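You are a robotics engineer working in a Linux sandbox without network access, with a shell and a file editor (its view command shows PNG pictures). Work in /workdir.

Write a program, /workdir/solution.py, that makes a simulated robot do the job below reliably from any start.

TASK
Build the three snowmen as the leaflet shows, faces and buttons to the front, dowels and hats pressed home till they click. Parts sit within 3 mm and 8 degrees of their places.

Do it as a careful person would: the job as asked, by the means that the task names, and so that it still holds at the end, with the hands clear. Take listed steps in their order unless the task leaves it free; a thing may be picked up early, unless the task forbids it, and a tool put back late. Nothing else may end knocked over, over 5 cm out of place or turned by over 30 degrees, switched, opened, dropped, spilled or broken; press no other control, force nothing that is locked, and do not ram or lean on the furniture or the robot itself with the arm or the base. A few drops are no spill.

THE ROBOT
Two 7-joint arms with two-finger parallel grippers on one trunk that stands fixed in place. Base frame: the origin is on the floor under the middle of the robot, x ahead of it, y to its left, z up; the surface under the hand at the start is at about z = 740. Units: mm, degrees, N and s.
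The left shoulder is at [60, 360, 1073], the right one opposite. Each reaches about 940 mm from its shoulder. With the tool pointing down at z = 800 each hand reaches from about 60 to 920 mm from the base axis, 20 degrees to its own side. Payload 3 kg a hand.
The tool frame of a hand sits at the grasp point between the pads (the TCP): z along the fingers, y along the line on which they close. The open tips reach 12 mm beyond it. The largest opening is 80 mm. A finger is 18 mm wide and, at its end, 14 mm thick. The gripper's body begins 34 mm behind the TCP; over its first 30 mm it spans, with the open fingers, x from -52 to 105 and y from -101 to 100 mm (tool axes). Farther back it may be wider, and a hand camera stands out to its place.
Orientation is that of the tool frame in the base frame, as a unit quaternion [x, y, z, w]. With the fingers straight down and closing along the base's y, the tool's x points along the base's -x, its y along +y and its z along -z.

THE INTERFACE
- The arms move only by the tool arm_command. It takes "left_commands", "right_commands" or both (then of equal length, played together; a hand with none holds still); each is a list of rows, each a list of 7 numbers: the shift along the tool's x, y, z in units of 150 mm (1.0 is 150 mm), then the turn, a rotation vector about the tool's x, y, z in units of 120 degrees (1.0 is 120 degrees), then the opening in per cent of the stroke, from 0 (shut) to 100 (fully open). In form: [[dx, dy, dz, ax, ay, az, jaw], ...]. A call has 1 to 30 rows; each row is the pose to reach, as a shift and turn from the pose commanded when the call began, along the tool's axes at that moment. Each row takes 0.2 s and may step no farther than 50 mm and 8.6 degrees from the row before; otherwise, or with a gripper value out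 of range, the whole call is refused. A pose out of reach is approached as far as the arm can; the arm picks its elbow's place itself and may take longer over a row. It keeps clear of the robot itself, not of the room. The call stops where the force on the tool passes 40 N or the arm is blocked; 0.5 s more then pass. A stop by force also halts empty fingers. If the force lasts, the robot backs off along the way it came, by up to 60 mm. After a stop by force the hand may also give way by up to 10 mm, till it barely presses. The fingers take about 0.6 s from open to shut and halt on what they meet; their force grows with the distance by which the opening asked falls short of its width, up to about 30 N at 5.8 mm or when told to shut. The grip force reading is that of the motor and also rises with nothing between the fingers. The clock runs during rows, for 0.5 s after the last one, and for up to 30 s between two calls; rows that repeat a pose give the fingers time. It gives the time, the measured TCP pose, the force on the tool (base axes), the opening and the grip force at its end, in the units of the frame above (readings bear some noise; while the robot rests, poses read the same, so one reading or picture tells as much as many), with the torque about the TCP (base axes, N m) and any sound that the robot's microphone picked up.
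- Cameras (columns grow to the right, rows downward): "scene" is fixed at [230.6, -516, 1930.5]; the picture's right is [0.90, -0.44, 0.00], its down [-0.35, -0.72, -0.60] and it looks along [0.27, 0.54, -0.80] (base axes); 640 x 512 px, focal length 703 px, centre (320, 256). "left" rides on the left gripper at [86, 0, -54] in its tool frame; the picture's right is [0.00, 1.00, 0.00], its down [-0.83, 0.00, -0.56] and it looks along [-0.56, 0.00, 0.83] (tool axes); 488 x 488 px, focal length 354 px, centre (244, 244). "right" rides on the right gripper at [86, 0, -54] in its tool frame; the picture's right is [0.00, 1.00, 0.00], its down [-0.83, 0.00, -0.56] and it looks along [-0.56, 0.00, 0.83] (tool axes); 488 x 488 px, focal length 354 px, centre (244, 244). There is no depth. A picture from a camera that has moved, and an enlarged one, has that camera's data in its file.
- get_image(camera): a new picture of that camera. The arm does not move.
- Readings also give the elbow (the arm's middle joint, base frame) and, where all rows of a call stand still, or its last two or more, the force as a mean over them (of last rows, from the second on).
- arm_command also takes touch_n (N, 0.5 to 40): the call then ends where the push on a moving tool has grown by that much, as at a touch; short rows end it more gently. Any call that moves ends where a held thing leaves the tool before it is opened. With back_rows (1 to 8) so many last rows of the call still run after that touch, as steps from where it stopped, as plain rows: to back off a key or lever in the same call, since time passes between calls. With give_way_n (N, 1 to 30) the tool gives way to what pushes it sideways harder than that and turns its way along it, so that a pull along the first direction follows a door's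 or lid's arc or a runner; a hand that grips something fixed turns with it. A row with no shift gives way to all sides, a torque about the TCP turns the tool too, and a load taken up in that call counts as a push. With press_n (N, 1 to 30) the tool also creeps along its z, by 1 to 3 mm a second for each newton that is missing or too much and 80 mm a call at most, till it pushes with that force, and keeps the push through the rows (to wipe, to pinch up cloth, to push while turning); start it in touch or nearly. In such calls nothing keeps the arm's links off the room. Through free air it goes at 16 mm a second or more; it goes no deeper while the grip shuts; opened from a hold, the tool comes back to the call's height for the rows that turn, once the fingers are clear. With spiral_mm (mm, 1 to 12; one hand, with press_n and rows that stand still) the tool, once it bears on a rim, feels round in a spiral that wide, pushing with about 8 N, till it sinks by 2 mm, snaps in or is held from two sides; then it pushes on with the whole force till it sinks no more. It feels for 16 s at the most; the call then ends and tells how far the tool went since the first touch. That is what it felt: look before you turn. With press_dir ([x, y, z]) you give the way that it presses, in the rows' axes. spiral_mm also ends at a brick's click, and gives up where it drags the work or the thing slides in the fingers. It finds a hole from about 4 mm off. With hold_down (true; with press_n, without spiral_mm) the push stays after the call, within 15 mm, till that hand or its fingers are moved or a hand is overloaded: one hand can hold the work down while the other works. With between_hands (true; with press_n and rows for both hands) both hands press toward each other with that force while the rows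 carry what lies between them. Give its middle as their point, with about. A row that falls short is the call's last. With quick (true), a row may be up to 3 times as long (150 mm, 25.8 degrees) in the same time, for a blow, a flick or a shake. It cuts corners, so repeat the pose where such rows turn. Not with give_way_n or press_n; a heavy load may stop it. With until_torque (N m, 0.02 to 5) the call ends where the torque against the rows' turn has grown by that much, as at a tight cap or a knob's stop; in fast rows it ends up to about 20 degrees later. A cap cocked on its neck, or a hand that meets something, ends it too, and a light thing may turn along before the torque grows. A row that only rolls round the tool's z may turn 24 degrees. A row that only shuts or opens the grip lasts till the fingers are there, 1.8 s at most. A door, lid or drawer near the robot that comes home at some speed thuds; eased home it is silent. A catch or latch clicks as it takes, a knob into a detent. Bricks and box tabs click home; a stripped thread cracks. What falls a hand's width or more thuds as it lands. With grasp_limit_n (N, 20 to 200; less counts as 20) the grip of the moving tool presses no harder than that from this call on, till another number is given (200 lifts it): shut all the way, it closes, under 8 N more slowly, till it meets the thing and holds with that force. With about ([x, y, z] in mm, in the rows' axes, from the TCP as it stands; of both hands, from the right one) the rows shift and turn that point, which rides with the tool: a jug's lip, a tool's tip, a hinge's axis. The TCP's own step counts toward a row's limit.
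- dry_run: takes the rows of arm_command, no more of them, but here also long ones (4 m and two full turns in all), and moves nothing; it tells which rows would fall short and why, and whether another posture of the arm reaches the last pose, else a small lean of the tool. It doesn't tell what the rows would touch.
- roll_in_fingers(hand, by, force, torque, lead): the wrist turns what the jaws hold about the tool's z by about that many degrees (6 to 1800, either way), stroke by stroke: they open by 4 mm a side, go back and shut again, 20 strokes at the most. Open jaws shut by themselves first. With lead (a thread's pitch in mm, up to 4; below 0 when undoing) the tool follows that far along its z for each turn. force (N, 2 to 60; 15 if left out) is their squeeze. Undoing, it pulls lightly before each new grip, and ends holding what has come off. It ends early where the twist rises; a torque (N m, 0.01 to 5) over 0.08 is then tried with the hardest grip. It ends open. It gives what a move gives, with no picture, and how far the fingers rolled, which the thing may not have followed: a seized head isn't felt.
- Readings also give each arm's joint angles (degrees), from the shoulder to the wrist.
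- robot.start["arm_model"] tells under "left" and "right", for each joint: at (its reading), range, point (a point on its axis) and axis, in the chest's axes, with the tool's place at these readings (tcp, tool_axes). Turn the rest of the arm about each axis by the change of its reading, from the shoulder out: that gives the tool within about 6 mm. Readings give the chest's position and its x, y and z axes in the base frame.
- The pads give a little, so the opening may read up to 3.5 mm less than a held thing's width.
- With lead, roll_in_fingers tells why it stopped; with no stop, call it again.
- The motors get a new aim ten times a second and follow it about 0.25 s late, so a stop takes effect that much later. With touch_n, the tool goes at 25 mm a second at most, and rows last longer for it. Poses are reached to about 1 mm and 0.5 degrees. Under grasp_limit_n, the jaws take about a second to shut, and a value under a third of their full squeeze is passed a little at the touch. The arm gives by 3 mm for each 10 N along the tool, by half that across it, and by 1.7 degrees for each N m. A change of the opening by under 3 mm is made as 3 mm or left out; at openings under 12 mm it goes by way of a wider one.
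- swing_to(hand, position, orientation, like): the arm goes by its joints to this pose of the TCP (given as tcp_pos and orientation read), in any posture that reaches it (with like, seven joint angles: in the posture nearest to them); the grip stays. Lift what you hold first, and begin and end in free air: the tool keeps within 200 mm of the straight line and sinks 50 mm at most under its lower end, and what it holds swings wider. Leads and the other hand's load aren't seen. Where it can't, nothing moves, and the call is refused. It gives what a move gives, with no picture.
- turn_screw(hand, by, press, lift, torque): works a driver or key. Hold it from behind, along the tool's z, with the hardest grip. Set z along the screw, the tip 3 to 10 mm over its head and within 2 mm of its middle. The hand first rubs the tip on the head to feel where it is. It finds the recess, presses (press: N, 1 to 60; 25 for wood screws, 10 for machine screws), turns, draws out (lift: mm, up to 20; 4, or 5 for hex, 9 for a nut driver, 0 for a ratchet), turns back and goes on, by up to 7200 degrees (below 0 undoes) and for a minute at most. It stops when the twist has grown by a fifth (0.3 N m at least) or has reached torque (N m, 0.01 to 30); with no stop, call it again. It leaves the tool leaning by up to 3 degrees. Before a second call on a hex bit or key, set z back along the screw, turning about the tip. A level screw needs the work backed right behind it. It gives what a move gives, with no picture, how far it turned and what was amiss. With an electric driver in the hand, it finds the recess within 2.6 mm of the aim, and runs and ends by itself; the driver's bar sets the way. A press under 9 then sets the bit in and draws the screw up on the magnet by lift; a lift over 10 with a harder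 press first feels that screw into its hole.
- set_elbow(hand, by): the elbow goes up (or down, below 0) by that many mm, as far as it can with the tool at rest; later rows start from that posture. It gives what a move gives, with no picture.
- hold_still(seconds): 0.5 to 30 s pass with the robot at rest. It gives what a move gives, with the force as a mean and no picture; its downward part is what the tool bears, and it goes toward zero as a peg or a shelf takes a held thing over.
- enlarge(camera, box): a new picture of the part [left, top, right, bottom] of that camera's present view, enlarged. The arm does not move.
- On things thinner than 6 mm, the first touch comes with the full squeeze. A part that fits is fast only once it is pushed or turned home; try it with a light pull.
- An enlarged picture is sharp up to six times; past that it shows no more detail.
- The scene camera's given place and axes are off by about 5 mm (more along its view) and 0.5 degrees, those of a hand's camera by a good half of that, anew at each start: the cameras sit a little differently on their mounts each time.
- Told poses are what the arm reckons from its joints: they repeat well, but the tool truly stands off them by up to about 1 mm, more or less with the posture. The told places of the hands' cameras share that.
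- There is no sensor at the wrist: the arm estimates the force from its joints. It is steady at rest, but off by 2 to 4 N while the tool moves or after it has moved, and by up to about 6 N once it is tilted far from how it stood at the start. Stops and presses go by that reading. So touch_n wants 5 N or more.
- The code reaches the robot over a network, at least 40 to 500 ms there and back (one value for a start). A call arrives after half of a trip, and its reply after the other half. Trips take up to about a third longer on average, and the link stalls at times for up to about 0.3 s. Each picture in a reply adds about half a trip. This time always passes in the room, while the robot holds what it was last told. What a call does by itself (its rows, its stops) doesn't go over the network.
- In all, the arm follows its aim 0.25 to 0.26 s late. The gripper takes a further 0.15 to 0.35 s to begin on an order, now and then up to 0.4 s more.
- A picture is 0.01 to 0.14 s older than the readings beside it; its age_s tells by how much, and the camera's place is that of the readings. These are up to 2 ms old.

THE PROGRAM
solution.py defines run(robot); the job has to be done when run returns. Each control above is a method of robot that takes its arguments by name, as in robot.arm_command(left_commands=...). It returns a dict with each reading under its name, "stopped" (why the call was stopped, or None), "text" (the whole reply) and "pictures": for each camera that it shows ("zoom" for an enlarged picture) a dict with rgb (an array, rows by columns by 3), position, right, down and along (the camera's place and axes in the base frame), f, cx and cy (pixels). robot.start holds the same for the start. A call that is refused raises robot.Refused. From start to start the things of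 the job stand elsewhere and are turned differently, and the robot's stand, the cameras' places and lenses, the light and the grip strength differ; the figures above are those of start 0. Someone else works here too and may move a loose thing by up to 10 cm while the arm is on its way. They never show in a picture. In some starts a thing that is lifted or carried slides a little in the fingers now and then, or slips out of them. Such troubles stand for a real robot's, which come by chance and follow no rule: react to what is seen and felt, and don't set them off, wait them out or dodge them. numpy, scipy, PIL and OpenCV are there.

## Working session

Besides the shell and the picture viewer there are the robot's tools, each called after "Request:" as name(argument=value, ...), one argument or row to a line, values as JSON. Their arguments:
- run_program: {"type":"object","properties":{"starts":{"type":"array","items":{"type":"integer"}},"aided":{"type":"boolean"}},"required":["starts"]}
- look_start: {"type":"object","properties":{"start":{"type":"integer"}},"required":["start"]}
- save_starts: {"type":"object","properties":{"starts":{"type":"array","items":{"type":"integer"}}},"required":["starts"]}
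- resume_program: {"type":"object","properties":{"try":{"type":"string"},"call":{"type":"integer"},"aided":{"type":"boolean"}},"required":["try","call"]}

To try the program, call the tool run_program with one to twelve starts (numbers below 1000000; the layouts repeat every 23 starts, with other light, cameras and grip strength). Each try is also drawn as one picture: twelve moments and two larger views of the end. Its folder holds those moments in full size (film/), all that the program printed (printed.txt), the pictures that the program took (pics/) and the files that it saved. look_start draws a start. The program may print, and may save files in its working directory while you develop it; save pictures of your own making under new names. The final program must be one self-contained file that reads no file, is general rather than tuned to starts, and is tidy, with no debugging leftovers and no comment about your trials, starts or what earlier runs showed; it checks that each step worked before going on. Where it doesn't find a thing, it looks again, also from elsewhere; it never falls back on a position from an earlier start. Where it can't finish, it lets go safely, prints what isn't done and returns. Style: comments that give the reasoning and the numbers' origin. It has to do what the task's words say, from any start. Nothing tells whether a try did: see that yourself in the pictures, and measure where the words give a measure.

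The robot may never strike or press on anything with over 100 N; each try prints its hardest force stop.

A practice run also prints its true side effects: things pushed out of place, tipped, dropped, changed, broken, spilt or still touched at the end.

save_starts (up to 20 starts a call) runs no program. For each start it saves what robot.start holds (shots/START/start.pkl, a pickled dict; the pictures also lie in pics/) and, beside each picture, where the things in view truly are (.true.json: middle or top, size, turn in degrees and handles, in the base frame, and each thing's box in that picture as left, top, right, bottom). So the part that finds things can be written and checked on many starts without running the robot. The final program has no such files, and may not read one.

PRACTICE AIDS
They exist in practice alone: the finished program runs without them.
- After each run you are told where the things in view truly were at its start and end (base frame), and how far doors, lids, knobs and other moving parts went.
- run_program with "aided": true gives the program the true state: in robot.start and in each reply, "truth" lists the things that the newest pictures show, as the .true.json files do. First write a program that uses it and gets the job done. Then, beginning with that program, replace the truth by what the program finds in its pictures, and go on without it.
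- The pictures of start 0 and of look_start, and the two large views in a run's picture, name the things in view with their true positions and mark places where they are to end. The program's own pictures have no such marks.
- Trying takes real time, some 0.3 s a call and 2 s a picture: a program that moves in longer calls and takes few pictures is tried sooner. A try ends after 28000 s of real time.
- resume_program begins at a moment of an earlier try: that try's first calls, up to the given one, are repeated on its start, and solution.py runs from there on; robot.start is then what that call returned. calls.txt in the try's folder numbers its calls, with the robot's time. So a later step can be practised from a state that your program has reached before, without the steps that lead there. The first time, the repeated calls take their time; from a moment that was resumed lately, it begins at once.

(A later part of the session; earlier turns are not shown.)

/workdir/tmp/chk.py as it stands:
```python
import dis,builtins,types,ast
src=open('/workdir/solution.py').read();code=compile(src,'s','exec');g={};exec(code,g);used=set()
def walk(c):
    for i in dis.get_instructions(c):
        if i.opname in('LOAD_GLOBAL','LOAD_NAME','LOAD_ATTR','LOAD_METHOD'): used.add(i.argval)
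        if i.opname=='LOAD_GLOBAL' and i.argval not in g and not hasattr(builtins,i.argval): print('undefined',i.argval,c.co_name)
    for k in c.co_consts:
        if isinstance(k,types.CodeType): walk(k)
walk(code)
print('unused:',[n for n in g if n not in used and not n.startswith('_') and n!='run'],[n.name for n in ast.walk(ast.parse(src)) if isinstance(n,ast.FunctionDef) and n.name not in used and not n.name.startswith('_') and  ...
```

```bash
cd /workdir && echo == 115; grep -n -B6 -A8 "cannot be put" runs/030_start115/dev.txt | cut -c1-170 | head -40; echo == 118; grep -n -B6 -A8 "REFUSED" runs/030_start118/dev.txt | cut -c1-260 | head -40; echo == 119; sed -n '/build blue belly True/,$p' runs/030_start119/dev.txt | grep -v "approach\|lift\|enter" | cut -c1-190 | sed -n 1,90p
```

```text
== 115
66-[116-146] t266 build green ball True
67-[146-161] t288 examine blue ball?~ [761.8 634.3 757.2] tilt 0.0 yaw 160.1 | T [681.0, 326.0, 767.0] 0 -167.0
68-[161-166] t297 examine blue ball [681.1 325.7 766.6] tilt 0.0 yaw -167.0 | T [681.0, 326.0, 767.0] 0 -167.0
69-[166-171] t311 grasp blue ball left on_the_table cost 5 [55, -12, 0] hold [0.1 0.  3.1] w 37.4/39.0
70-[171-172] t312 lift 
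71-INJECT blue belly [639.3 657.  754.9] seeing
72:[172-172] t312 approach TROUBLE it cannot be put there as it is held
73:[172-172] t312 set_down TROUBLE it cannot be put there as it is held
74-INJECT red belly [510.8 280.2 771.3] blind
75:[173-173] t314 approach TROUBLE it cannot be put there as it is held
76:[173-173] t314 set_down TROUBLE it cannot be put there as it is held
77-[176-178] t324 release blue ball [681.7 325.2 766.9] tilt 0.2 yaw -167.0 | T [682.0, 326.0, 767.0] 0 -168.0
78-[178-180] t326 examine blue ball [681.5 325.9 766.5] tilt 0.0 yaw -168.0 | T [682.0, 326.0, 767.0] 0 -168.0
79-[180-185] t339 grasp blue ball left on_the_table cost 5 [55, -12, 0] hold [0.3 0.  3. ] w 37.4/39.0
80-[185-186] t340 lift 
81-[186-188] t344 approach cost 2.7
82-[189-189] t344 gauge_hold hold [0.6 0.3 3. ] axis [-0.205, -0.002, -0.979] w 37.4 tool [103, -12, 0]
83-   call 191 arm_command stopped: stopped in row 2 (left hand): the force on the tool changed  []
84-[191-193] t353 release blue ball [541.6 514.6 766.4] tilt 0.1 yaw -120.1 | T [541.0, 515.0, 767.0] 0 -121.0
== 118
227-[508-517] t890 examine red hat? [ 616.  -233.2  767.5] tilt 0.0 yaw 90.0 | T [657.0, -279.0, 762.0] 0 -85.0 removed
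228-[517-521] t897 examine green hat? [ 574.9 -105.3  765.8] tilt 0.0 yaw 90.0 | T [575.0, -105.0, 761.0] 0 140.0 removed
229-[521-525] t903 examine blue hat? [ 614.7 -159.5  764.2] tilt 0.0 yaw 90.0 | T [615.0, -159.0, 759.0] 0 -90.0 removed
230-[525-530] t915 survey green hat[-26, -229, 766]; blue hat[15, -283, 763]; blue head[214, -64, 762]
231-[541-545] t939 survey green hat[-26, -229, 766]; blue hat[15, -283, 763]
232-[545-547] t942 survey green hat[-26, -229, 766]; blue hat[15, -283, 763]
233:   call 556 REFUSED it found no way there; nothing moved
234:   call 557 REFUSED it found no way there; nothing moved
235:   call 558 REFUSED it found no way there; nothing moved
236:   call 560 REFUSED it found no way there; nothing moved
237-[560-565] t964 survey green hat[-26, -229, 766]; blue hat[15, -283, 763]
238-[565-567] t967 survey green hat[-26, -229, 766]; blue hat[15, -283, 763]
239-[567-569] t970 survey green hat[-26, -229, 766]; blue hat[15, -283, 763]
240-[595-599] t1020 survey green hat[-26, -229, 766]; blue hat[15, -283, 763]
241-[612-616] t1047 survey green hat[-26, -229, 766]; blue hat[15, -283, 763]
242-[621-623] t1057 survey green hat[-26, -229, 766]; blue hat[15, -283, 763]
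243-[623-628] t1064 survey green hat[-26, -229, 766]; blue hat[15, -283, 763]
244-[628-630] t1066 survey green hat[-26, -229, 766]; blue hat[15, -283, 763]
== 119
[334-375] t558 build blue belly True
[375-379] t563 inspect red belly [650.7 211.2 839. ] tilt 0.0 yaw -90.5 | T [652.0, 210.0, 839.0] 0 -90.0 high 0.0 None
[375-379] t563 build red belly True
[379-386] t572 examine red scarf [796.6 125.9 760. ] tilt 0.0 yaw 90.0 | T [795.0, 126.0, 760.0] 0 -90.0 removed
   call 395 arm_command stopped: stopped in row 1 (left hand): the held thing left the tool;  []
[386-399] t592 grasp red scarf left on_its_seat cost 16 [-92, 42, 0] hold [-5.8  0.  10.2] w 32.6/36.0
[403-403] t597 gauge_hold hold [-5.8  1.1 10.1] axis [0.674, -0.013, -0.739] w 32.8 tool [-120, 42, 0]
[402-403] t597 sight_guide [652.3 210.6 910. ] [0.01, -0.003, 1.0]
[406-406] t602 gauge_hold hold [-5.7  1.5 10.2] axis [0.676, -0.009, -0.737] w 32.6 tool [-120, 43, 0]
[407-409] t607 release red scarf [651.2 211.6 864.1] tilt 0.3 yaw 149.7 | T [653.0, 210.0, 863.0] 0 -119.0
[406-409] t607 settle 
[409-412] t610 inspect red scarf [650.7 209.4 865.4] tilt 0.7 yaw 149.8 | T [653.0, 210.0, 863.0] 0 -119.0 high 2.4 it sits 2.4 mm high and 0 degrees turned
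[412-424] t628 grasp red scarf left on_its_seat cost 7 [-117, 42, 1] hold [0.6 0.  6.3] w 33.0/36.0
   call 425 arm_command stopped: stopped in row 1 (left hand): the force on the tool changed  []
   call 426 arm_command stopped: stopped in row 1 (left hand): the force on the tool changed  []
[426-428] t633 release red scarf [650.9 210.5 865.5] tilt 0.2 yaw 152.2 | T [649.0, 209.0, 863.0] 1 -114.0
[424-428] t633 settle 
[428-432] t637 inspect red scarf [650.5 208.2 863.9] tilt 1.3 yaw 152.3 | T [649.0, 209.0, 863.0] 1 -114.0 high 0.9 None
[379-432] t637 build red scarf True
[432-434] t638 inspect green belly [650.3 121.2 828.7] tilt 0.0 yaw -90.5 | T [649.0, 122.0, 828.0] 0 -89.0 high 0.0 None
[432-434] t638 build green belly True
[434-441] t648 examine green scarf [793.8  55.8 760. ] tilt 0.0 yaw 90.0 | T [795.0, 56.0, 760.0] 0 -90.0 removed
   call 450 arm_command stopped: stopped in row 1 (left hand): the held thing left the tool;  []
[441-454] t668 grasp green scarf left on_its_seat cost 11 [-95, 30, 0] hold [-6.   0.   9.4] w 28.7/31.6
[458-458] t673 gauge_hold hold [-8.   1.5 10.3] axis [0.475, 0.062, -0.878] w 28.7 tool [-120, 30, 0]
[457-458] t673 sight_guide [648.3 124.6 892. ] [-0.014, 0.024, 1.0]
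[461-461] t679 gauge_hold hold [-8.1  1.9 10.3] axis [0.46, 0.12, -0.88] w 28.7 tool [-119, 29, 2]
[462-464] t684 release green scarf [650.6 121.6 849.7] tilt 0.4 yaw 149.7 | T [651.0, 119.0, 850.0] 1 -118.0
[461-464] t684 settle 
[464-467] t688 inspect green scarf [650.3 121.2 849.6] tilt 0.0 yaw 149.6 | T [651.0, 119.0, 850.0] 1 -118.0 high 0.0 it is not on its snowman
[467-469] t689 inspect green scarf [650.4 119.  852.2] tilt 1.5 yaw -90.3 | T [651.0, 119.0, 850.0] 1 -118.0 high 2.5 it sits 2.5 mm high and 0 degrees turned
   call 479 arm_command stopped: stopped in row 1 (left hand): the held thing left the tool;  []
   call 482 arm_command stopped: stopped in row 1 (left hand): the held thing left the tool;  []
   call 485 arm_command stopped: stopped in row 1 (left hand): the held thing left the tool;  []
   call 487 arm_command stopped: stopped in row 1 (left hand): the held thing left the tool;  []
[469-488] t715 grasp green scarf left on_its_seat cost 8 [119, 37, 0] hold [-0.4  0.   7.1] w 28.6/31.6
   call 489 arm_command stopped: stopped in row 1 (left hand): the force on the tool changed  []
[489-491] t719 release green scarf [650.3 121.  850.7] tilt 0.5 yaw 28.9 | T [650.0, 120.0, 850.0] 0 -133.0
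[488-491] t719 settle 
[491-496] t724 inspect green scarf [650.2 119.7 850.6] tilt 0.7 yaw 28.9 | T [650.0, 120.0, 850.0] 0 -133.0 high 1.0 None
[434-496] t724 build green scarf True
[496-498] t726 inspect blue belly [649.9  38.2 819. ] tilt 0.0 yaw -91.5 | T [649.0, 40.0, 819.0] 0 -91.0 high 0.0 None
[496-498] t726 build blue belly True
[498-504] t733 examine blue scarf [796.3 196.8 760. ] tilt 0.0 yaw 90.0 | T [795.0, 196.0, 760.0] 0 -90.0 removed
   call 510 arm_command stopped: stopped in row 1 (left hand): the held thing left the tool;  []
[504-511] t746 grasp blue scarf left on_its_seat cost 5 [111, 12, 0] hold [-0.3  0.   8.7] w 25.3/28.0
[514-514] t748 gauge_hold hold [-0.7  1.5  8.5] axis [0.222, -0.004, -0.975] w 25.3 tool [120, 12, 0]
[513-514] t748 sight_guide [650.1  41.8 874.9] [0.001, 0.029, 1.0]
[517-517] t756 gauge_hold hold [-0.9  1.9  8.3] axis [0.235, -0.005, -0.972] w 25.3 tool [119, 11, -1]
[518-520] t761 release blue scarf [650.3  38.1 837.3] tilt 0.1 yaw 29.6 | T [647.0, 38.0, 837.0] 1 -82.0
[517-520] t761 settle 
[520-523] t764 inspect blue scarf [649.5  38.1 836.7] tilt 1.1 yaw 29.5 | T [647.0, 38.0, 837.0] 1 -82.0 high -0.5 None
[498-523] t764 build blue scarf True
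[523-532] t777 examine red head [778.3 342.3 765.6] tilt 0.0 yaw 105.0 | T [782.0, 344.0, 765.0] 0 105.0
[532-537] t785 grasp red head left on_its_seat cost 5 [0, 0, 0] hold [-0.4  0.   3.1] w 34.5/36.0
[541-541] t793 gauge_hold hold [-0.4  0.   3.1] axis [-0.004, -0.002, -1.0] w 34.5 tool [165, 0, 0]
[540-541] t793 sight_guide [649.9 211.7 910.1] [-0.005, 0.002, 1.0]
   call 544 arm_command stopped: stopped in row 7 (left hand): the force on the tool changed  []
[544-546] t803 release red head [650.9 210.7 882.2] tilt 0.2 yaw -90.4 | T [644.0, 211.0, 883.0] 0 -90.0
[543-546] t803 settle 
[546-548] t805 inspect red head [650.7 211.2 883. ] tilt 0.0 yaw -92.0 | T [644.0, 211.0, 883.0] 0 -90.0 high 0.0 None
[523-548] t805 build red head True
[548-555] t817 grasp green head left on_its_seat cost 5 [-43, 12, 0] hold [0.3 0.  6.3] w 29.8/31.0
[560-560] t822 gauge_hold hold [0.3 0.  6.3] axis [0.206, -0.003, -0.978] w 29.8 tool [166, 12, 0]
[559-560] t822 sight_guide [650.8 123.4 892.1] [0.003, 0.015, 1.0]
[563-565] t834 release green head [650.4 121.4 867.1] tilt 0.2 yaw -90.4 | T [644.0, 121.0, 868.0] 0 -90.0
[562-565] t834 settle 
[565-568] t836 inspect green head [650.3 121.2 867.4] tilt 0.0 yaw -91.5 | T [644.0, 121.0, 868.0] 0 -90.0 high 0.0 None
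[548-568] t836 build green head True
[568-571] t839 survey green hat[-5, -211, 766]; blue hat[16, -284, 764]; red hat[16, -359, 768]; red ball[-63, 233, 770]
[571-573] t841 survey green hat[-5, -211, 766]; blue hat[16, -284, 764]; red hat[16, -359, 768]; red ball[-63, 233, 770]
[573-575] t843 survey green hat[-4, -208, 766]; blue hat[16, -284, 764]; red hat[16, -359, 768]; red ball[-63, 233, 770]
[575-577] t846 survey green hat[-4, -208, 766]; blue hat[16, -284, 764]; red hat[16, -359, 768]; red ball[-63, 233, 770]
[577-579] t848 survey green hat[-4, -208, 766]; blue hat[16, -284, 764]; red hat[16, -359, 768]; red ball[-63, 233, 770]
[579-583] t854 survey green hat[-4, -208, 766]; blue hat[16, -284, 764]; red hat[16, -359, 768]; red ball[-63, 233, 770]
[583-585] t856 survey green hat[-3, -208, 766]; blue hat[16, -284, 764]; red hat[17, -358, 768]; red ball[-63, 233, 770]
[585-589] t863 survey green hat[-3, -208, 766]; blue hat[16, -284, 764]; red hat[17, -358, 768]; red ball[-63, 233, 770]
[589-593] t869 survey green hat[-3, -208, 766]; blue hat[16, -284, 764]; red hat[17, -358, 768]; red ball[-63, 233, 770]
[593-596] t871 survey green hat[-3, -208, 766]; blue hat[16, -284, 764]; red hat[17, -358, 768]; red ball[-63, 233, 770]
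[596-603] t881 survey green hat[-3, -208, 766]; blue hat[16, -284, 764]; red hat[17, -358, 768]; red ball[-63, 233, 770]
[603-610] t890 survey green hat[-3, -208, 766]; blue hat[16, -284, 764]; red hat[17, -358, 768]; red ball[-63, 233, 770]
[610-612] t892 survey green hat[-3, -208, 766]; blue hat[16, -284, 764]; red hat[17, -358, 768]; red ball[-63, 233, 770]
[612-616] t896 survey green hat[-3, -208, 766]; blue hat[16, -284, 764]; red hat[17, -358, 768]; red ball[-63, 233, 770]
[616-621] t902 examine red ball?~ [591.8 354.8 774.6] tilt 0.0 yaw 90.0 | T [650.0, 210.0, 794.0] 0 -89.0 removed
[568-621] t902 build blue head False
[621-624] t905 survey green hat[-3, -208, 766]; blue hat[16, -284, 764]; red hat[17, -358, 768]; blue head[-70, 239, 761]
[624-629] t910 examine blue head [582.8 362.1 762.2] tilt 0.0 yaw -170.5 | T [581.0, 367.0, 761.0] 0 -169.0
[629-634] t918 grasp blue head left on_its_seat cost 6 [85, 12, 0] hold [-0.3  0.   6.2] w 26.0/27.0
[638-638] t923 gauge_hold hold [-0.   0.3  3.7] axis [0.238, 0.119, -0.964] w 26.0 tool [165, 12, 0]
[637-638] t923 sight_guide [648.2  40.5 875.1] [-0.013, 0.018, 1.0]
```

```bash
cd /workdir && ls && cat mk.sh && wc -l src/*.py solution.py
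```

```text
exp
mk.sh
pics
runs
shots
solution.py
src
src_012
src_014
src_015
src_016
src_017
src_018
src_019
src_020
src_021
src_022
start0
tmp
#!/bin/bash
cd /workdir; if [ "$1" = dev ]; then cat src/*.py exp/dev.py $2 > solution.py; else cat src/*.py > solution.py; fi; python3 tmp/chk.py; wc -l solution.py
    27 src/00_head.py
    91 src/a_kin.py
   119 src/b_parts.py
   186 src/c_world.py
   239 src/d_vision.py
   422 src/e_find.py
   309 src/f_arm.py
   256 src/g_plan.py
   637 src/h_job.py
  2286 solution.py
  4572 total
```

```bash
cd /workdir && cat src/h_job.py
```

```text
# ---------------------------------------------------------------- the job

# Places (from the base) over which pictures are taken: first the usual ones, then the rest of the table.
SURVEY = {'left': [(-70, 330), (170, 340), (90, 60), (-170, 110)], 'right': [(70, -290)]}
SEARCH = [(-240, 380), (-240, 100), (-240, -170), (-200, -420), (0, 440), (290, 220), (40, -120), (230, -370)]
# Headings, dips and distances from which a camera is calibrated; the last two are spares.
RING_VIEWS = [(0, 82, 380), (90, 60, 270), (0, 56, 200), (-90, 60, 270), (0, 40, 300), (0, 75, 230)]
PARK = {'left': (400, 480, 1050), 'right': (480, -300, 1050)}     # before each shoulder, out of the other arm's way
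ALL_ROUND = np.arange(0, 360, 15)


class Job:
    def __init__(self, robot):
        self.robot, self.bench = robot, Bench()
        self.arms = left, right = Arm(robot, 'left', self.bench), Arm(robot, 'right', self.bench)
        left.other, right.other = right, left
        self.focus = np.zeros(3)        # where the part in question was last known to be

    # ---- arms

    def park(self, arm):
        arm.hang_at(PARK[arm.side])

    def leave_door(self, arm):
        """A hand that starts behind the open door comes round its edge; one just before it steps straight away."""
        apart = (self.bench.local(arm.p) - DOOR.middle)[1]
        if apart < 0:
            for aside in -90, 40:
                arm.hang_at(self.bench.point(DOOR.middle[0] - DOOR.half[0] - 150, DOOR.middle[1] + aside, 1150))
        elif apart < 220:
            arm.line(arm.p + (60, 100, 0))

    def arms_for(self, point):
        """The arms, the better one for that place first. Both reach the base and what lies just right of it."""
        return self.arms if self.bench.local(point)[1] > -140 else self.arms[::-1]

    def face(self, point, azimuths, elevations, distances, arms=None, size=10.0, skip=(), toll=None):
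        """Brings a camera to look at the point from one of these sides, with a free view of `size` mm round it."""
        bench = self.bench
        for arm in arms or self.arms_for(point):
            self.park(arm.other)
            p, R = arm.camera_poses(point, *grid(azimuths, elevations, distances))
            sight = p + R @ CAMERA_PLACE - point
            runs = np.arange(size + 8, 150, 12)
            cone = np.concatenate([point + unit(sight)[:, None] * runs[:, None],
                                   np.broadcast_to(size * (1 - runs / 220)[:, None], (len(p), len(runs), 1))], axis=2)
            hidden = -np.minimum(bench.room(cone, OBSTACLES), between(cone, bench.balls(skip)))
            cost = np.maximum(hidden, 0) / 2 + (toll(unit(sight)) if toll else 0)
            cost[~arm.reaches(p, R) | (bench.hand_room(p, R, WIDEST) < 14)] = np.inf
            best = np.argsort(cost)[:min(100, np.isfinite(cost).sum())]
            q, seconds = arm.postures(p[best], R[best])
            if np.isfinite(seconds).any():
                arm.swing(q[(cost[best] + seconds).argmin()])
                return arm
        raise Trouble('no place for the camera')

    # ---- getting to know the bench

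    def locate_base(self):
        """The rings in a start picture. Where they don't show, the hands step to the right, but short of the door."""
        pictures = self.robot.start['pictures']
        for _ in range(3):
            for view in [arm.seen(pictures[arm.side]) for arm in self.arms] + [View(pictures['scene'])]:
                found = find_base(view)
                if found:
                    self.bench.origin, self.bench.axes = found
                    return
            for arm in self.arms[::-1]:
                if arm.p[1] > -270:
                    arm.line(arm.p - 130 * Y)
            pictures = {name: self.robot.get_image(camera=name)['pictures'][name] for name in pictures}
        raise Trouble('the base is not to be seen')

    def calibrate(self, arm):
        """Pictures of the rings from above, from both sides and from near by show how the camera is mounted."""
        views, spread = [], np.array([-20, 0, 20])
        for azimuth, elevation, distance in RING_VIEWS:
            middle = self.bench.point(0, 0, BASE_TOP)
            try:
                self.face(middle, azimuth + spread, elevation + spread / 4, [distance], [arm],
                          toll=lambda sight: angle(-sight, direction(azimuth, -elevation)) / 8)
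            except Trouble:
                continue
            views.append(arm.view(middle, 115 if views else 170))
            if len(views) == 1:
                self.bench.origin, self.bench.axes = find_base(views[0]) or (self.bench.origin, self.bench.axes)
            result = len(views) >= 4 and calibrate(views, self.bench)
            if result:
                arm.mount, self.bench.origin, self.bench.axes = result
                arm.white = white_in(views, self.bench)
                return
        raise Trouble(f'the {arm.side} camera does not see the rings well enough')

    def survey(self, spot, distance=370):
        point = self.bench.point(*spot, TABLE_TOP + 10)
        arm = self.face(point, ALL_ROUND[::2], (66, 76, 86), [distance], toll=lambda sight: 12 * (1 - sight[:, 2]))
        view = arm.view()
        observe(self.bench, view)
        return view

    # ---- finding a part

    def candidates(self, shape, tolerance):
        """The part itself, or else the unnamed ones of its sort and about its size, the likeliest first."""
        if self.bench.known(shape):
            return [self.bench.known(shape)]
        alike = [other for other in SHAPES.values() if other.kind == shape.kind]
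        if shape.is_bead:
            alike = [other for other in BEAD_SHAPES if abs(other.radius - shape.radius) <= tolerance]
        things = [thing for thing in self.bench.things if not thing.named and thing.shape in alike]
        return sorted(things, key=lambda thing: (thing.examined, thing.moves + thing.hemmed_in,
                                                 abs(thing.shape.radius - shape.radius)))

    def find(self, shape):
        """The part, seen from near by; or a bead that may be it, but has to be moved before it can be read."""
        bench, focus = self.bench, self.focus
        spots = [spot for side in SURVEY.values() for spot in side] + SEARCH
        spots = [bench.local(focus)[:2]] + sorted(spots, key=lambda spot: np.linalg.norm(bench.local(focus)[:2] - spot))
        strays, tried = [], np.zeros((0, 3))        # patches of its colour that no known part explains
        for looks in range(45):
            things = self.candidates(shape, 2.1 if looks < 4 or spots else 20)
            if things and things[0].examined:
                self.focus = things[0].p
                return things[0]
            try:
                if things:
                    self.examine(things[0])
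                elif strays:
                    place = strays.pop(0)
                    if np.count_nonzero(cdist([place], tried) < 25) < 2:
                        tried = np.vstack([tried, place])
                        self.examine_part(shape, place)
                elif spots:
                    view = self.survey(spots.pop(0), 320)
                    patches = [] if shape.is_bead else patches_of(view, shape, open_table(view, bench))
                    strays = sorted((view.at_height(uv, TABLE_TOP + 20) for uv in patches),
                                    key=lambda place: np.linalg.norm(place - focus))[:3]
                else:
                    break
            except Trouble as trouble:
                print(f'While looking for the {shape.name}: {trouble}')
        return None

    def examine(self, thing):
        bench, thing.examined, self.focus = self.bench, True, thing.p
        if thing.shape.is_bead:
            self.examine_bead(thing)
        elif thing.named and bench.engaged(thing):
            self.inspect(thing, self.arms)
        elif not thing.is_standing_dowel():
            # It is looked for anew, as a far picture may have mistaken it.
            bench.things.remove(thing)
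            seen = self.examine_part(thing.shape, thing.p)
            if seen:
                seen.moves, seen.hemmed_in = thing.moves, thing.hemmed_in
        elif thing.pixel > 0.7:
            observe(bench, self.face(thing.p, ALL_ROUND, (42, 52), (170, 210), skip=[thing]).view())

    def examine_part(self, shape, place):
        """Close pictures from two or three sides show a scarf, hat or dowel however it lies. Returns it, or None."""
        bench, views = self.bench, []
        shapes = [shape] + [other for other in SHAPES.values()
                            if other.kind == shape.kind == 'hat' and other is not shape and not bench.known(other)]
        # The hand has to keep off it though it isn't known yet.
        blank = Thing(SHAPES['ball', 'red'], place, np.eye(3))

        def toll(sight):
            return sum(np.maximum(0, 60 - angle(sight, view.eye - place)) / 3 for view in views) + 3 * sight[:, 2]

        for _ in range(3):
            bench.things.append(blank)
            try:
                arm = self.face(place, ALL_ROUND, (42, 55, 68), (170, 210), size=20, skip=[blank], toll=toll)
            finally:
                bench.things.remove(blank)
            views.append(arm.view())
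            thing = read_part(bench, views, shapes, place)
            if thing:
                thing.examined, thing.pixel = True, views[-1].pixel(thing.p)
                bench.things.append(thing)
                return thing
        return None

    def examine_bead(self, thing):
        """Walks the camera round a bead till its hole and its spots have shown what it is and how it lies."""
        bench, views = self.bench, []
        thing.oriented = False

        def toll(sight):
            """Toward the face if there is a hint of it, and away from the sides seen already."""
            novelty = np.min([85 + 0 * sight[:, 0]] + [angle(sight, view.eye - thing.p) for view in views], axis=0)
            if thing.hint is None:
                return -novelty / 5 + 4 * sight[:, 2]
            return -np.minimum(novelty, 25) / 2 + angle(sight, thing.hint + 0.5 * Z) / 5

        while len(views) < 5 and not thing.oriented:
            arm = self.face(thing.p, ALL_ROUND, (30, 42, 60), (165, 220),
                            size=thing.shape.radius, skip=[thing], toll=toll)
            views.append(arm.view(thing.p, thing.shape.radius + 18))
            views[-1].hide(bench.balls([thing]))
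            thing.hint, thing.pixel = None, 0.4
            if read_bead(bench, views, thing, [shape for shape in BEAD_SHAPES if not bench.known(shape)]) < 0.4:
                bench.things.remove(thing)
                observe(bench, arm.view())
                return
        if not thing.oriented:
            # Its face is likeliest on the side not seen. Taken to be there, it is turned to the robot when set down.
            unseen = -sum(unit(view.eye - thing.p) for view in views)
            x, y, _ = (unseen if thing.hint is None else thing.hint) @ thing.R
            thing.R = thing.R @ turn(Z, np.degrees(np.arctan2(y, x)))

    # ---- carrying a part

    def grasp(self, arm, thing, plan):
        bench, R, rise = self.bench, plan.pick.R, plan.pick.rise * Z
        arm.swing(plan.pick.posture)
        observe(bench, arm.view())
        if thing not in bench.things:
            raise Trouble('it is no longer where it was')
        p = thing.p - R @ plan.hold.p
        if bench.hand_room(p[None], R[None], plan.gap)[0] < -0.8:
            raise Trouble('something is in the way of the fingers')
        arm.line(p + rise, R, jaw=plan.gap)
        arm.feel(p, R, 8)
        landed = np.linalg.norm(arm.p - p) < 3
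        if landed and thing.shape.is_soft:
            arm.pinch(plan.width)       # a scarf's 9.5 mm hole squashes with it, and has to take the dowel
        elif landed:
            arm.grip(0)
        else:
            arm.shun(plan.pick.posture)
        # The pads give, so the opening reads up to 3.5 mm less than a hard part's width.
        if not (landed and arm.squeeze > 0.8 and -5.5 < arm.width - plan.width < 3):
            thing.examined, thing.pixel = False, np.inf
            arm.grip(plan.gap)
            arm.line(p + rise, R, jaw=WIDEST)
            raise Trouble('the fingers did not close on it' if landed else 'the hand met something')
        # The fingers have drawn it to their middle.
        offset = (thing.p - arm.p) @ arm.R
        offset[1] = plan.hold.p[1]
        arm.held, arm.hold = thing, (offset, arm.R.T @ thing.R if thing.shape.is_bead else plan.hold.R)
        thing.p, thing.R = arm.p + arm.R @ offset, arm.R @ arm.hold[1]
        arm.gripped, arm.pick, arm.meant = arm.width, plan.pick._replace(p=p), plan.hold

    def lift(self, arm, rise):
        """Guarded, since a part that sticks on its dowel would take the light base with it."""
        top = arm.aim[0] + rise * Z
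        arm.feel(top, force=9) if rise > HOVER else arm.line(top)
        if arm.has_lost() or arm.p[2] < top[2] - 5:
            raise Trouble('it did not come up with the hand')

    def approach(self, arm, destination, gap):
        """Carries the part to over its destination, by the hold it really has.

        A tight plan may fail on that by a hair; then the planned hold stands in for it, if the two are much alike.
        """
        (p, R), meant = arm.hold, arm.meant
        alike = np.linalg.norm(p - meant.p) < 2.5 and np.linalg.norm(turn_between(R, meant.R)) < 4
        station = destination(arm, arm.held, Holds(np.array([p, meant.p]), np.array([R, meant.R]), 0), gap)
        choice = station.best(np.array([0, 30 if alike else np.inf]))
        if np.isinf(choice.cost):
            raise Trouble('it cannot be put there as it is held')
        arm.swing(choice.posture)
        if arm.has_lost():
            raise Trouble('it has slipped out')
        return choice

    def gauge_hold(self, arm, view, play=0.9):
        """Measures how the part sits in the fingers. It may have slid down, and sideways by about `play` mm."""
        thing = arm.held
        shape = thing.shape
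        view.hide(self.bench.balls([thing]))
        # A bead's outline doesn't tell its tilt. A dowel's shows only by its foot, and that only in an enlarged
        # picture (taken with no play) in which the tip doesn't hide it.
        tilt_slack = 0.01 if shape.is_bead else 4
        if shape.kind == 'dowel' and (play or angle(view.eye - thing.p, thing.R[:, 2]) < 25):
            tilt_slack = max(play, 1)

        def fitted(slack, up=Z, drop=0, tilt=0):
            return fit(shape.pieces, thing.p - drop * up, turn(arm.R[:, 1], tilt) @ thing.R, [view],
                       4.0 if play else 7.0, slack, align(Z, up), tilt_slack)

        # One picture shows distance badly, so the hold is trusted unless a slid one fits clearly better.
        best = fitted([0.6 if play else 0.2] * 3)
        if play:
            up_at_pick = arm.R @ arm.pick.R[2]
< truncated lines 289-354 >
...ibration has to do.
            return ring.p if ring.support > 0.4 else bench.socket(colour), Z
        # The scarf has the tip's colour and lies behind it, so the two are measured as one.
        stack = bench.stack(colour)
        dowel, pieces = stack[0], stack[0].shape.pieces[1:]
        if thing.shape.kind == 'head':
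            pieces = pieces + [piece.raised(stack[-1].p[2] - dowel.p[2]) for piece in stack[-1].shape.pieces]
        view.hide(bench.balls([dowel, stack[-1]] if thing.shape.kind == 'head' else [dowel]))
        result = fit(pieces, dowel.p, dowel.R, [view], 4.0, (0.4, 0.4, 0.5), tilt_slack=play, pivot=dowel.shape.low)
        if view.match(pieces, result.p, result.R)[1] < 0.5:
            raise Trouble('its dowel is not to be seen')
        dowel.p, dowel.R = result.p, result.R
        return dowel.p + dowel.shape.high * dowel.R[:, 2], dowel.R[:, 2]

    def enter(self, arm, gap):
        """Brings the held part onto its dowel, or the dowel into its socket."""
        thing = arm.held
        shape, (seat, front) = thing.shape, self.bench.seat(thing.shape)
        # Dowels and hats go in by 7 mm before they bind; the others go deeper than a misjudged hold could feign.
        depth = 6 if shape.clicks else 13
        for play in 0.9, 2.0, 4.0:
            choice = self.approach(arm, on_its_seat, gap)
            mouth, axis = self.sight_guide(arm, play)
            R = align(Z, axis) @ (front if shape.is_bead else upright(thing.R))
            entry = mouth - shape.low * axis
            arm.line(*arm.holding(entry + max(thing.p[2] - entry[2], 5) * axis, R))
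            arm.feel(*arm.holding(entry - depth * axis, R), pace=2)
            if arm.has_lost():
                raise Trouble('it has slipped out')
            if shape.is_soft:
                self.gauge_hold(arm, arm.view())        # it would slide in the light grip before a touch is felt
            # A scarf that has caught on the tip is never lifted off again, as it would pull the base up.
            if self.bench.engaged(thing, 3 if shape.is_soft else depth - 4):
                return
            # It stands on the rim: up again, and a new look.
            arm.line(*arm.holding(entry + (seat[2] + choice.rise - entry[2]) * Z, R))
        raise Trouble('it does not go in')

    def settle(self, arm, gap):
        """Takes an engaged part down to its seat and lets go.

        A dowel has 2 degrees of play in its socket and stays as it is pushed, so each part sets it upright anew.
        """
        thing = arm.held
        shape, (seat, front) = thing.shape, self.bench.seat(thing.shape)
        R = front if shape.is_bead else upright(thing.R)

        def centre():
            arm.line(*arm.holding(np.append(seat[:2], thing.p[2]), R))

        if shape.clicks:
            centre()
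            # The arm yields 0.6 mm for each newton, so a press has to aim well beyond the seat. The second
            # one goes so far that the palm takes over if a dowel slides in the fingers.
            for beyond, force in (20, 20), (45 if shape.kind == 'dowel' else 25, 30):
                if not thing.clicked and not arm.has_lost():
                    reply = arm.line(*arm.holding(seat - beyond * Z, R), pace=2, touch_n=force)
                    thing.clicked = 'snap' in reply['text']
            centre()
        else:
            arm.feel(*arm.holding(seat - 1.5 * Z, R), force=8, pace=5)
            if thing.p[2] > seat[2] + 3 and not shape.is_soft:
                arm.line(*arm.holding(seat - 6 * Z, R), pace=5, touch_n=16)
        self.release(arm, gap, rise_from(self.bench, shape, seat) + max(0, seat[2] - thing.p[2]))
        thing.p, thing.R, self.focus = seat, R, seat
        for dowel in self.bench.stack(shape.colour)[:1]:
            dowel.p, dowel.R = self.bench.seat(dowel.shape)

    def inspect(self, thing, arms):
        """Looks whether a part is on its snowman, and how it sits. Returns what is amiss, if anything."""
        bench, shape = self.bench, thing.shape
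        (seat, front), stack = bench.seat(shape), [thing] + bench.stack(shape.colour)
        # From some 35 degrees above its front, a part stands against the board and not against the white leaflet.
        arm = self.face(seat, (-20, 0, 20), (25, 35, 45), (170, 220, 280), arms, shape.radius, stack,
                        toll=lambda sight: angle(sight, front[:, 0] + 0.7 * Z) / 6)
        # A scarf may hang anywhere up to the dowel's tip, and askew.
        heights = range(0, 50 if shape.is_soft else 15, 7)
        view = arm.view(seat + heights[-1] / 2 * Z, shape.radius + 16 + heights[-1] / 2)
        view.hide(bench.balls(stack))
        fits = [fit(shape.pieces, seat + up * Z, upright(thing.R), [view], 4.0, (0.7, 0.7, 5), pivot=shape.low,
                    tilt_slack=0.01 if shape.is_bead else 3 + up / 4) for up in heights]
        alike = [view.match(shape.pieces, result.p, result.R)[1] for result in fits]
        best = int(np.argmax([result.support + share - up / 150 for result, share, up in zip(fits, alike, heights)]))
        if alike[best] < 0.55 or fits[best].support < 0.25:
            bench.things.remove(thing)
            return 'it is not on its snowman'
        thing.p, thing.R = fits[best].p, fits[best].R
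        thing.named = thing.oriented = thing.examined = True
        high, turned = thing.p[2] - seat[2], 0.0
        if shape.is_bead:
            # A head's cheeks merge with the scarf and the dowel's tip.
            materials = ('black', 'orange') if shape.kind == 'head' else (shape.colour,)
            score, _, thing.R = read_marks([centred(view, thing)], thing, [shape], Z, 1.0, materials)[0]
            thing.oriented = thing.examined = score > 0.3
            turned = np.linalg.norm(turn_between(thing.R, front)) if thing.oriented else 180
            # Beads slide freely, so one that seems a little high is only misjudged.
            if high < 5:
                thing.p, high = seat, 0.0
        # Well within what the task allows, to leave room for the error of this measure.
        if high > 2.2 or turned > 4:
            return f'it sits {high:.1f} mm high and {turned:.0f} degrees turned'
        return None

    def lean_of(self, hat, arms):
        """How far (mm) a hat is off its socket's axis; the parts below it are off by less.

        Its brim is measured from above, from two sides so that the camera's errors cancel. Against the
        dark base it shows only by its tone, and a bead's outline may lie close beside it.
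        """
        seat, stack = self.bench.seat(hat.shape)[0], [hat] + self.bench.stack(hat.shape.colour)
        brim, places, sides = [Piece('any', hat.shape.pieces[0].profile)], [], []

        def toll(sight):
            return 60 * (1 - sight[:, 2]) + sum(4 * unit(sight[:, :2]) @ side for side in sides)

        while len(places) < 2 and len(sides) < 4:
            arm = self.face(seat, ALL_ROUND, (70, 78, 86), (170, 220), arms, skip=stack, toll=toll)
            view = arm.view(seat, hat.shape.radius + 10)
            view.hide(self.bench.balls(stack))
            sides.append(unit(view.eye[:2] - seat[:2]))
            result = max((fit(brim, seat + shift, np.eye(3), [view], 4.0, (5, 5, 0.5), swell_slack=0.4)
                          for shift in circle(2.5, 3)), key=lambda result: result.support)
            if result.support > 0.75:
                places.append(result.p)
        if not places:
            self.bench.things.remove(hat)
            raise Trouble('it is not on its snowman')
        hat.p = np.mean(places, axis=0)
        return np.linalg.norm((hat.p - seat)[:2])

    def fault(self, thing, arms):
        """What is amiss with a part on its snowman, if anything. A click tells better than a look that it is home."""
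        amiss = None if thing.clicked else self.inspect(thing, arms)
        # Of the 3 mm allowed, half is left for the error of the measure; each try to right it leaves a little less.
        if not amiss and thing.shape.kind == 'hat' and self.lean_of(thing, arms) > 1.5 + 0.2 * thing.moves:
            amiss, thing.moves = 'the snowman leans', thing.moves + 1
        return amiss

    def plan(self, thing, to_seat=True):
        """The first arm that has a free grasp, and that grasp."""
        for arm in self.arms_for(thing.p):
            self.park(arm.other)
            plan = plan_move(arm, thing, to_seat)
            if plan:
                return arm, plan
        return None, None

    def make_room(self, thing):
        """Where loose parts hem one in, sets aside that which is most in the way of the hand."""
        bench, everything = self.bench, self.bench.things
        loose = [other for other in everything
                 if other is not thing and other.shape.kind != 'dowel' and not bench.engaged(other)]
        bench.things = [other for other in everything if other not in loose]
        wish = plan_move(self.arms[0], thing) or plan_move(self.arms[1], thing)
        bench.things = everything

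        def room(other):
            return bench.hand_room(wish.pick.p[None], wish.pick.R[None], wish.gap, set(everything) - {other})[0]

        for other in sorted(loose, key=room)[:3] if wish else []:
            if not other.examined and other.shape.is_bead:
                self.examine(other)
            arm, plan = self.plan(other, to_seat=False) if other in bench.things else (None, None)
            if plan:
                self.grasp(arm, other, plan)
                self.lift(arm, plan.pick.rise)
                return self.set_down(arm, plan.gap)

    def advance(self, thing):
        """One grasp: the part goes to its seat, or to the table to be taken better."""
        bench, shape = self.bench, thing.shape
        arm, plan = self.plan(thing)
        if not plan:
            if thing.hemmed_in:
                self.make_room(thing)
            thing.examined, thing.pixel, thing.hemmed_in = False, np.inf, True
            self.survey(bench.local(thing.p)[:2], 240)
            raise Trouble('no grasp is free')
        # What is on its dowel already and only sits high or a little turned is put right where it is.
        seat, front = bench.seat(shape)
        turned = np.linalg.norm(turn_between(thing.R, front)) if shape.is_bead else 0
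        in_place = bench.engaged(thing) and thing.oriented and turned < 40
        self.grasp(arm, thing, plan)
        if not in_place:
            self.lift(arm, plan.pick.rise)
            if plan.destination is on_the_table:
                return self.set_down(arm, plan.gap)
            self.enter(arm, plan.gap)
        elif shape.is_bead:
            # Raised a little, it doesn't turn the bead below it.
            arm.line(arm.aim[0] + 3 * Z)
            arm.line(*arm.holding(thing.p, front))
        self.settle(arm, plan.gap)
        amiss = self.fault(thing, [arm, arm.other])
        # What should click and hasn't gets a second press, even if it looks to be home.
        if amiss or shape.clicks and not thing.clicked and not in_place:
            raise Trouble(amiss or 'it has not clicked')
        thing.built = True

    def put_back(self, arm, gap):
        """Takes the part back the way it came."""
        arm.swing(arm.pick.posture)
        arm.feel(arm.pick.p, arm.pick.R)
        self.release(arm, gap, arm.pick.rise)

    def empty_hand(self, arm):
        """After a trouble: notes it if the part has slipped out, and else sets it down."""
        thing, gap = arm.held, arm.gripped + 12
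        for way_out in self.set_down, self.put_back, None:
            arm.read(self.robot.hold_still(seconds=1))
            thing.examined, thing.pixel, self.focus = False, np.inf, thing.p
            lost = arm.has_lost()
            if lost or self.bench.engaged(thing) or not way_out:
                if not lost:
                    arm.feel(arm.p - (thing.p[2] - self.bench.ground(thing.p) - thing.shape.stand(thing.R)) * Z)
                self.bench.things.remove(self.release(arm, gap, HOVER))
                return
            try:
                return way_out(arm, gap)
            except Trouble as trouble:
                print(f'While setting down the {thing.shape.name}: {trouble}')

    def build(self, shape):
        """Brings a part to its seat, or checks that it still sits right. Returns whether it does."""
        bench, troubled = self.bench, False
        for _ in range(12):
            try:
                thing = bench.known(shape)
                if thing and thing.built:
                    amiss = self.fault(thing, self.arms)
                    thing.built = not amiss
                    if amiss:
                        raise Trouble(amiss)
                elif troubled and not thing:
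                    # A part that has gone missing may have dropped onto its dowel.
                    thing = Thing(shape, *bench.seat(shape))
                    bench.things.append(thing)
                    thing.built = not self.inspect(thing, self.arms) and not shape.clicks
                thing, troubled = self.find(shape), False
                if not thing:
                    print(f'The {shape.name} is not to be found.')
                    return False
                if not thing.built:
                    self.advance(thing)
                if thing.built:
                    return True
            except (Trouble, self.robot.Refused) as trouble:
                print(f'The {shape.name}: {trouble}')
                troubled = True
                for arm in self.arms:
                    if arm.held:
                        self.empty_hand(arm)
        return False

    def work(self):
        self.locate_base()
        self.leave_door(self.arms[1])
        for arm in self.arms:
            self.calibrate(arm)
            for spot in SURVEY[arm.side]:
                with suppress(Trouble):
                    self.survey(spot)
        # A part that can't be had is tried once more when the others of its kind are out of the way.
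        for kind, colour in product(STEPS, 2 * COLOURS):
            stack = self.bench.stack(colour)
            # A bead is looked at again before it is covered, since it can't be turned after that.
            if len(stack) == STEPS.index(kind):
                if all(self.build(top.shape) for top in stack[-1:] if top.shape.is_bead):
                    self.build(SHAPES[kind, colour])
        for hat in [thing for thing in self.bench.things if thing.built and thing.shape.kind == 'hat']:
            self.build(hat.shape)
        for arm in self.arms:
            self.park(arm)


def run(robot):
    job = Job(robot)
    try:
        job.work()
    except (Trouble, robot.Refused) as trouble:
        print(f'Stopped: {trouble}')
    built = [thing.shape for thing in job.bench.things if thing.built]
    missing = [shape.name for shape in SHAPES.values() if shape not in built]
    print('Not done: ' + ', '.join(missing) if missing else 'All three snowmen are built.')
```

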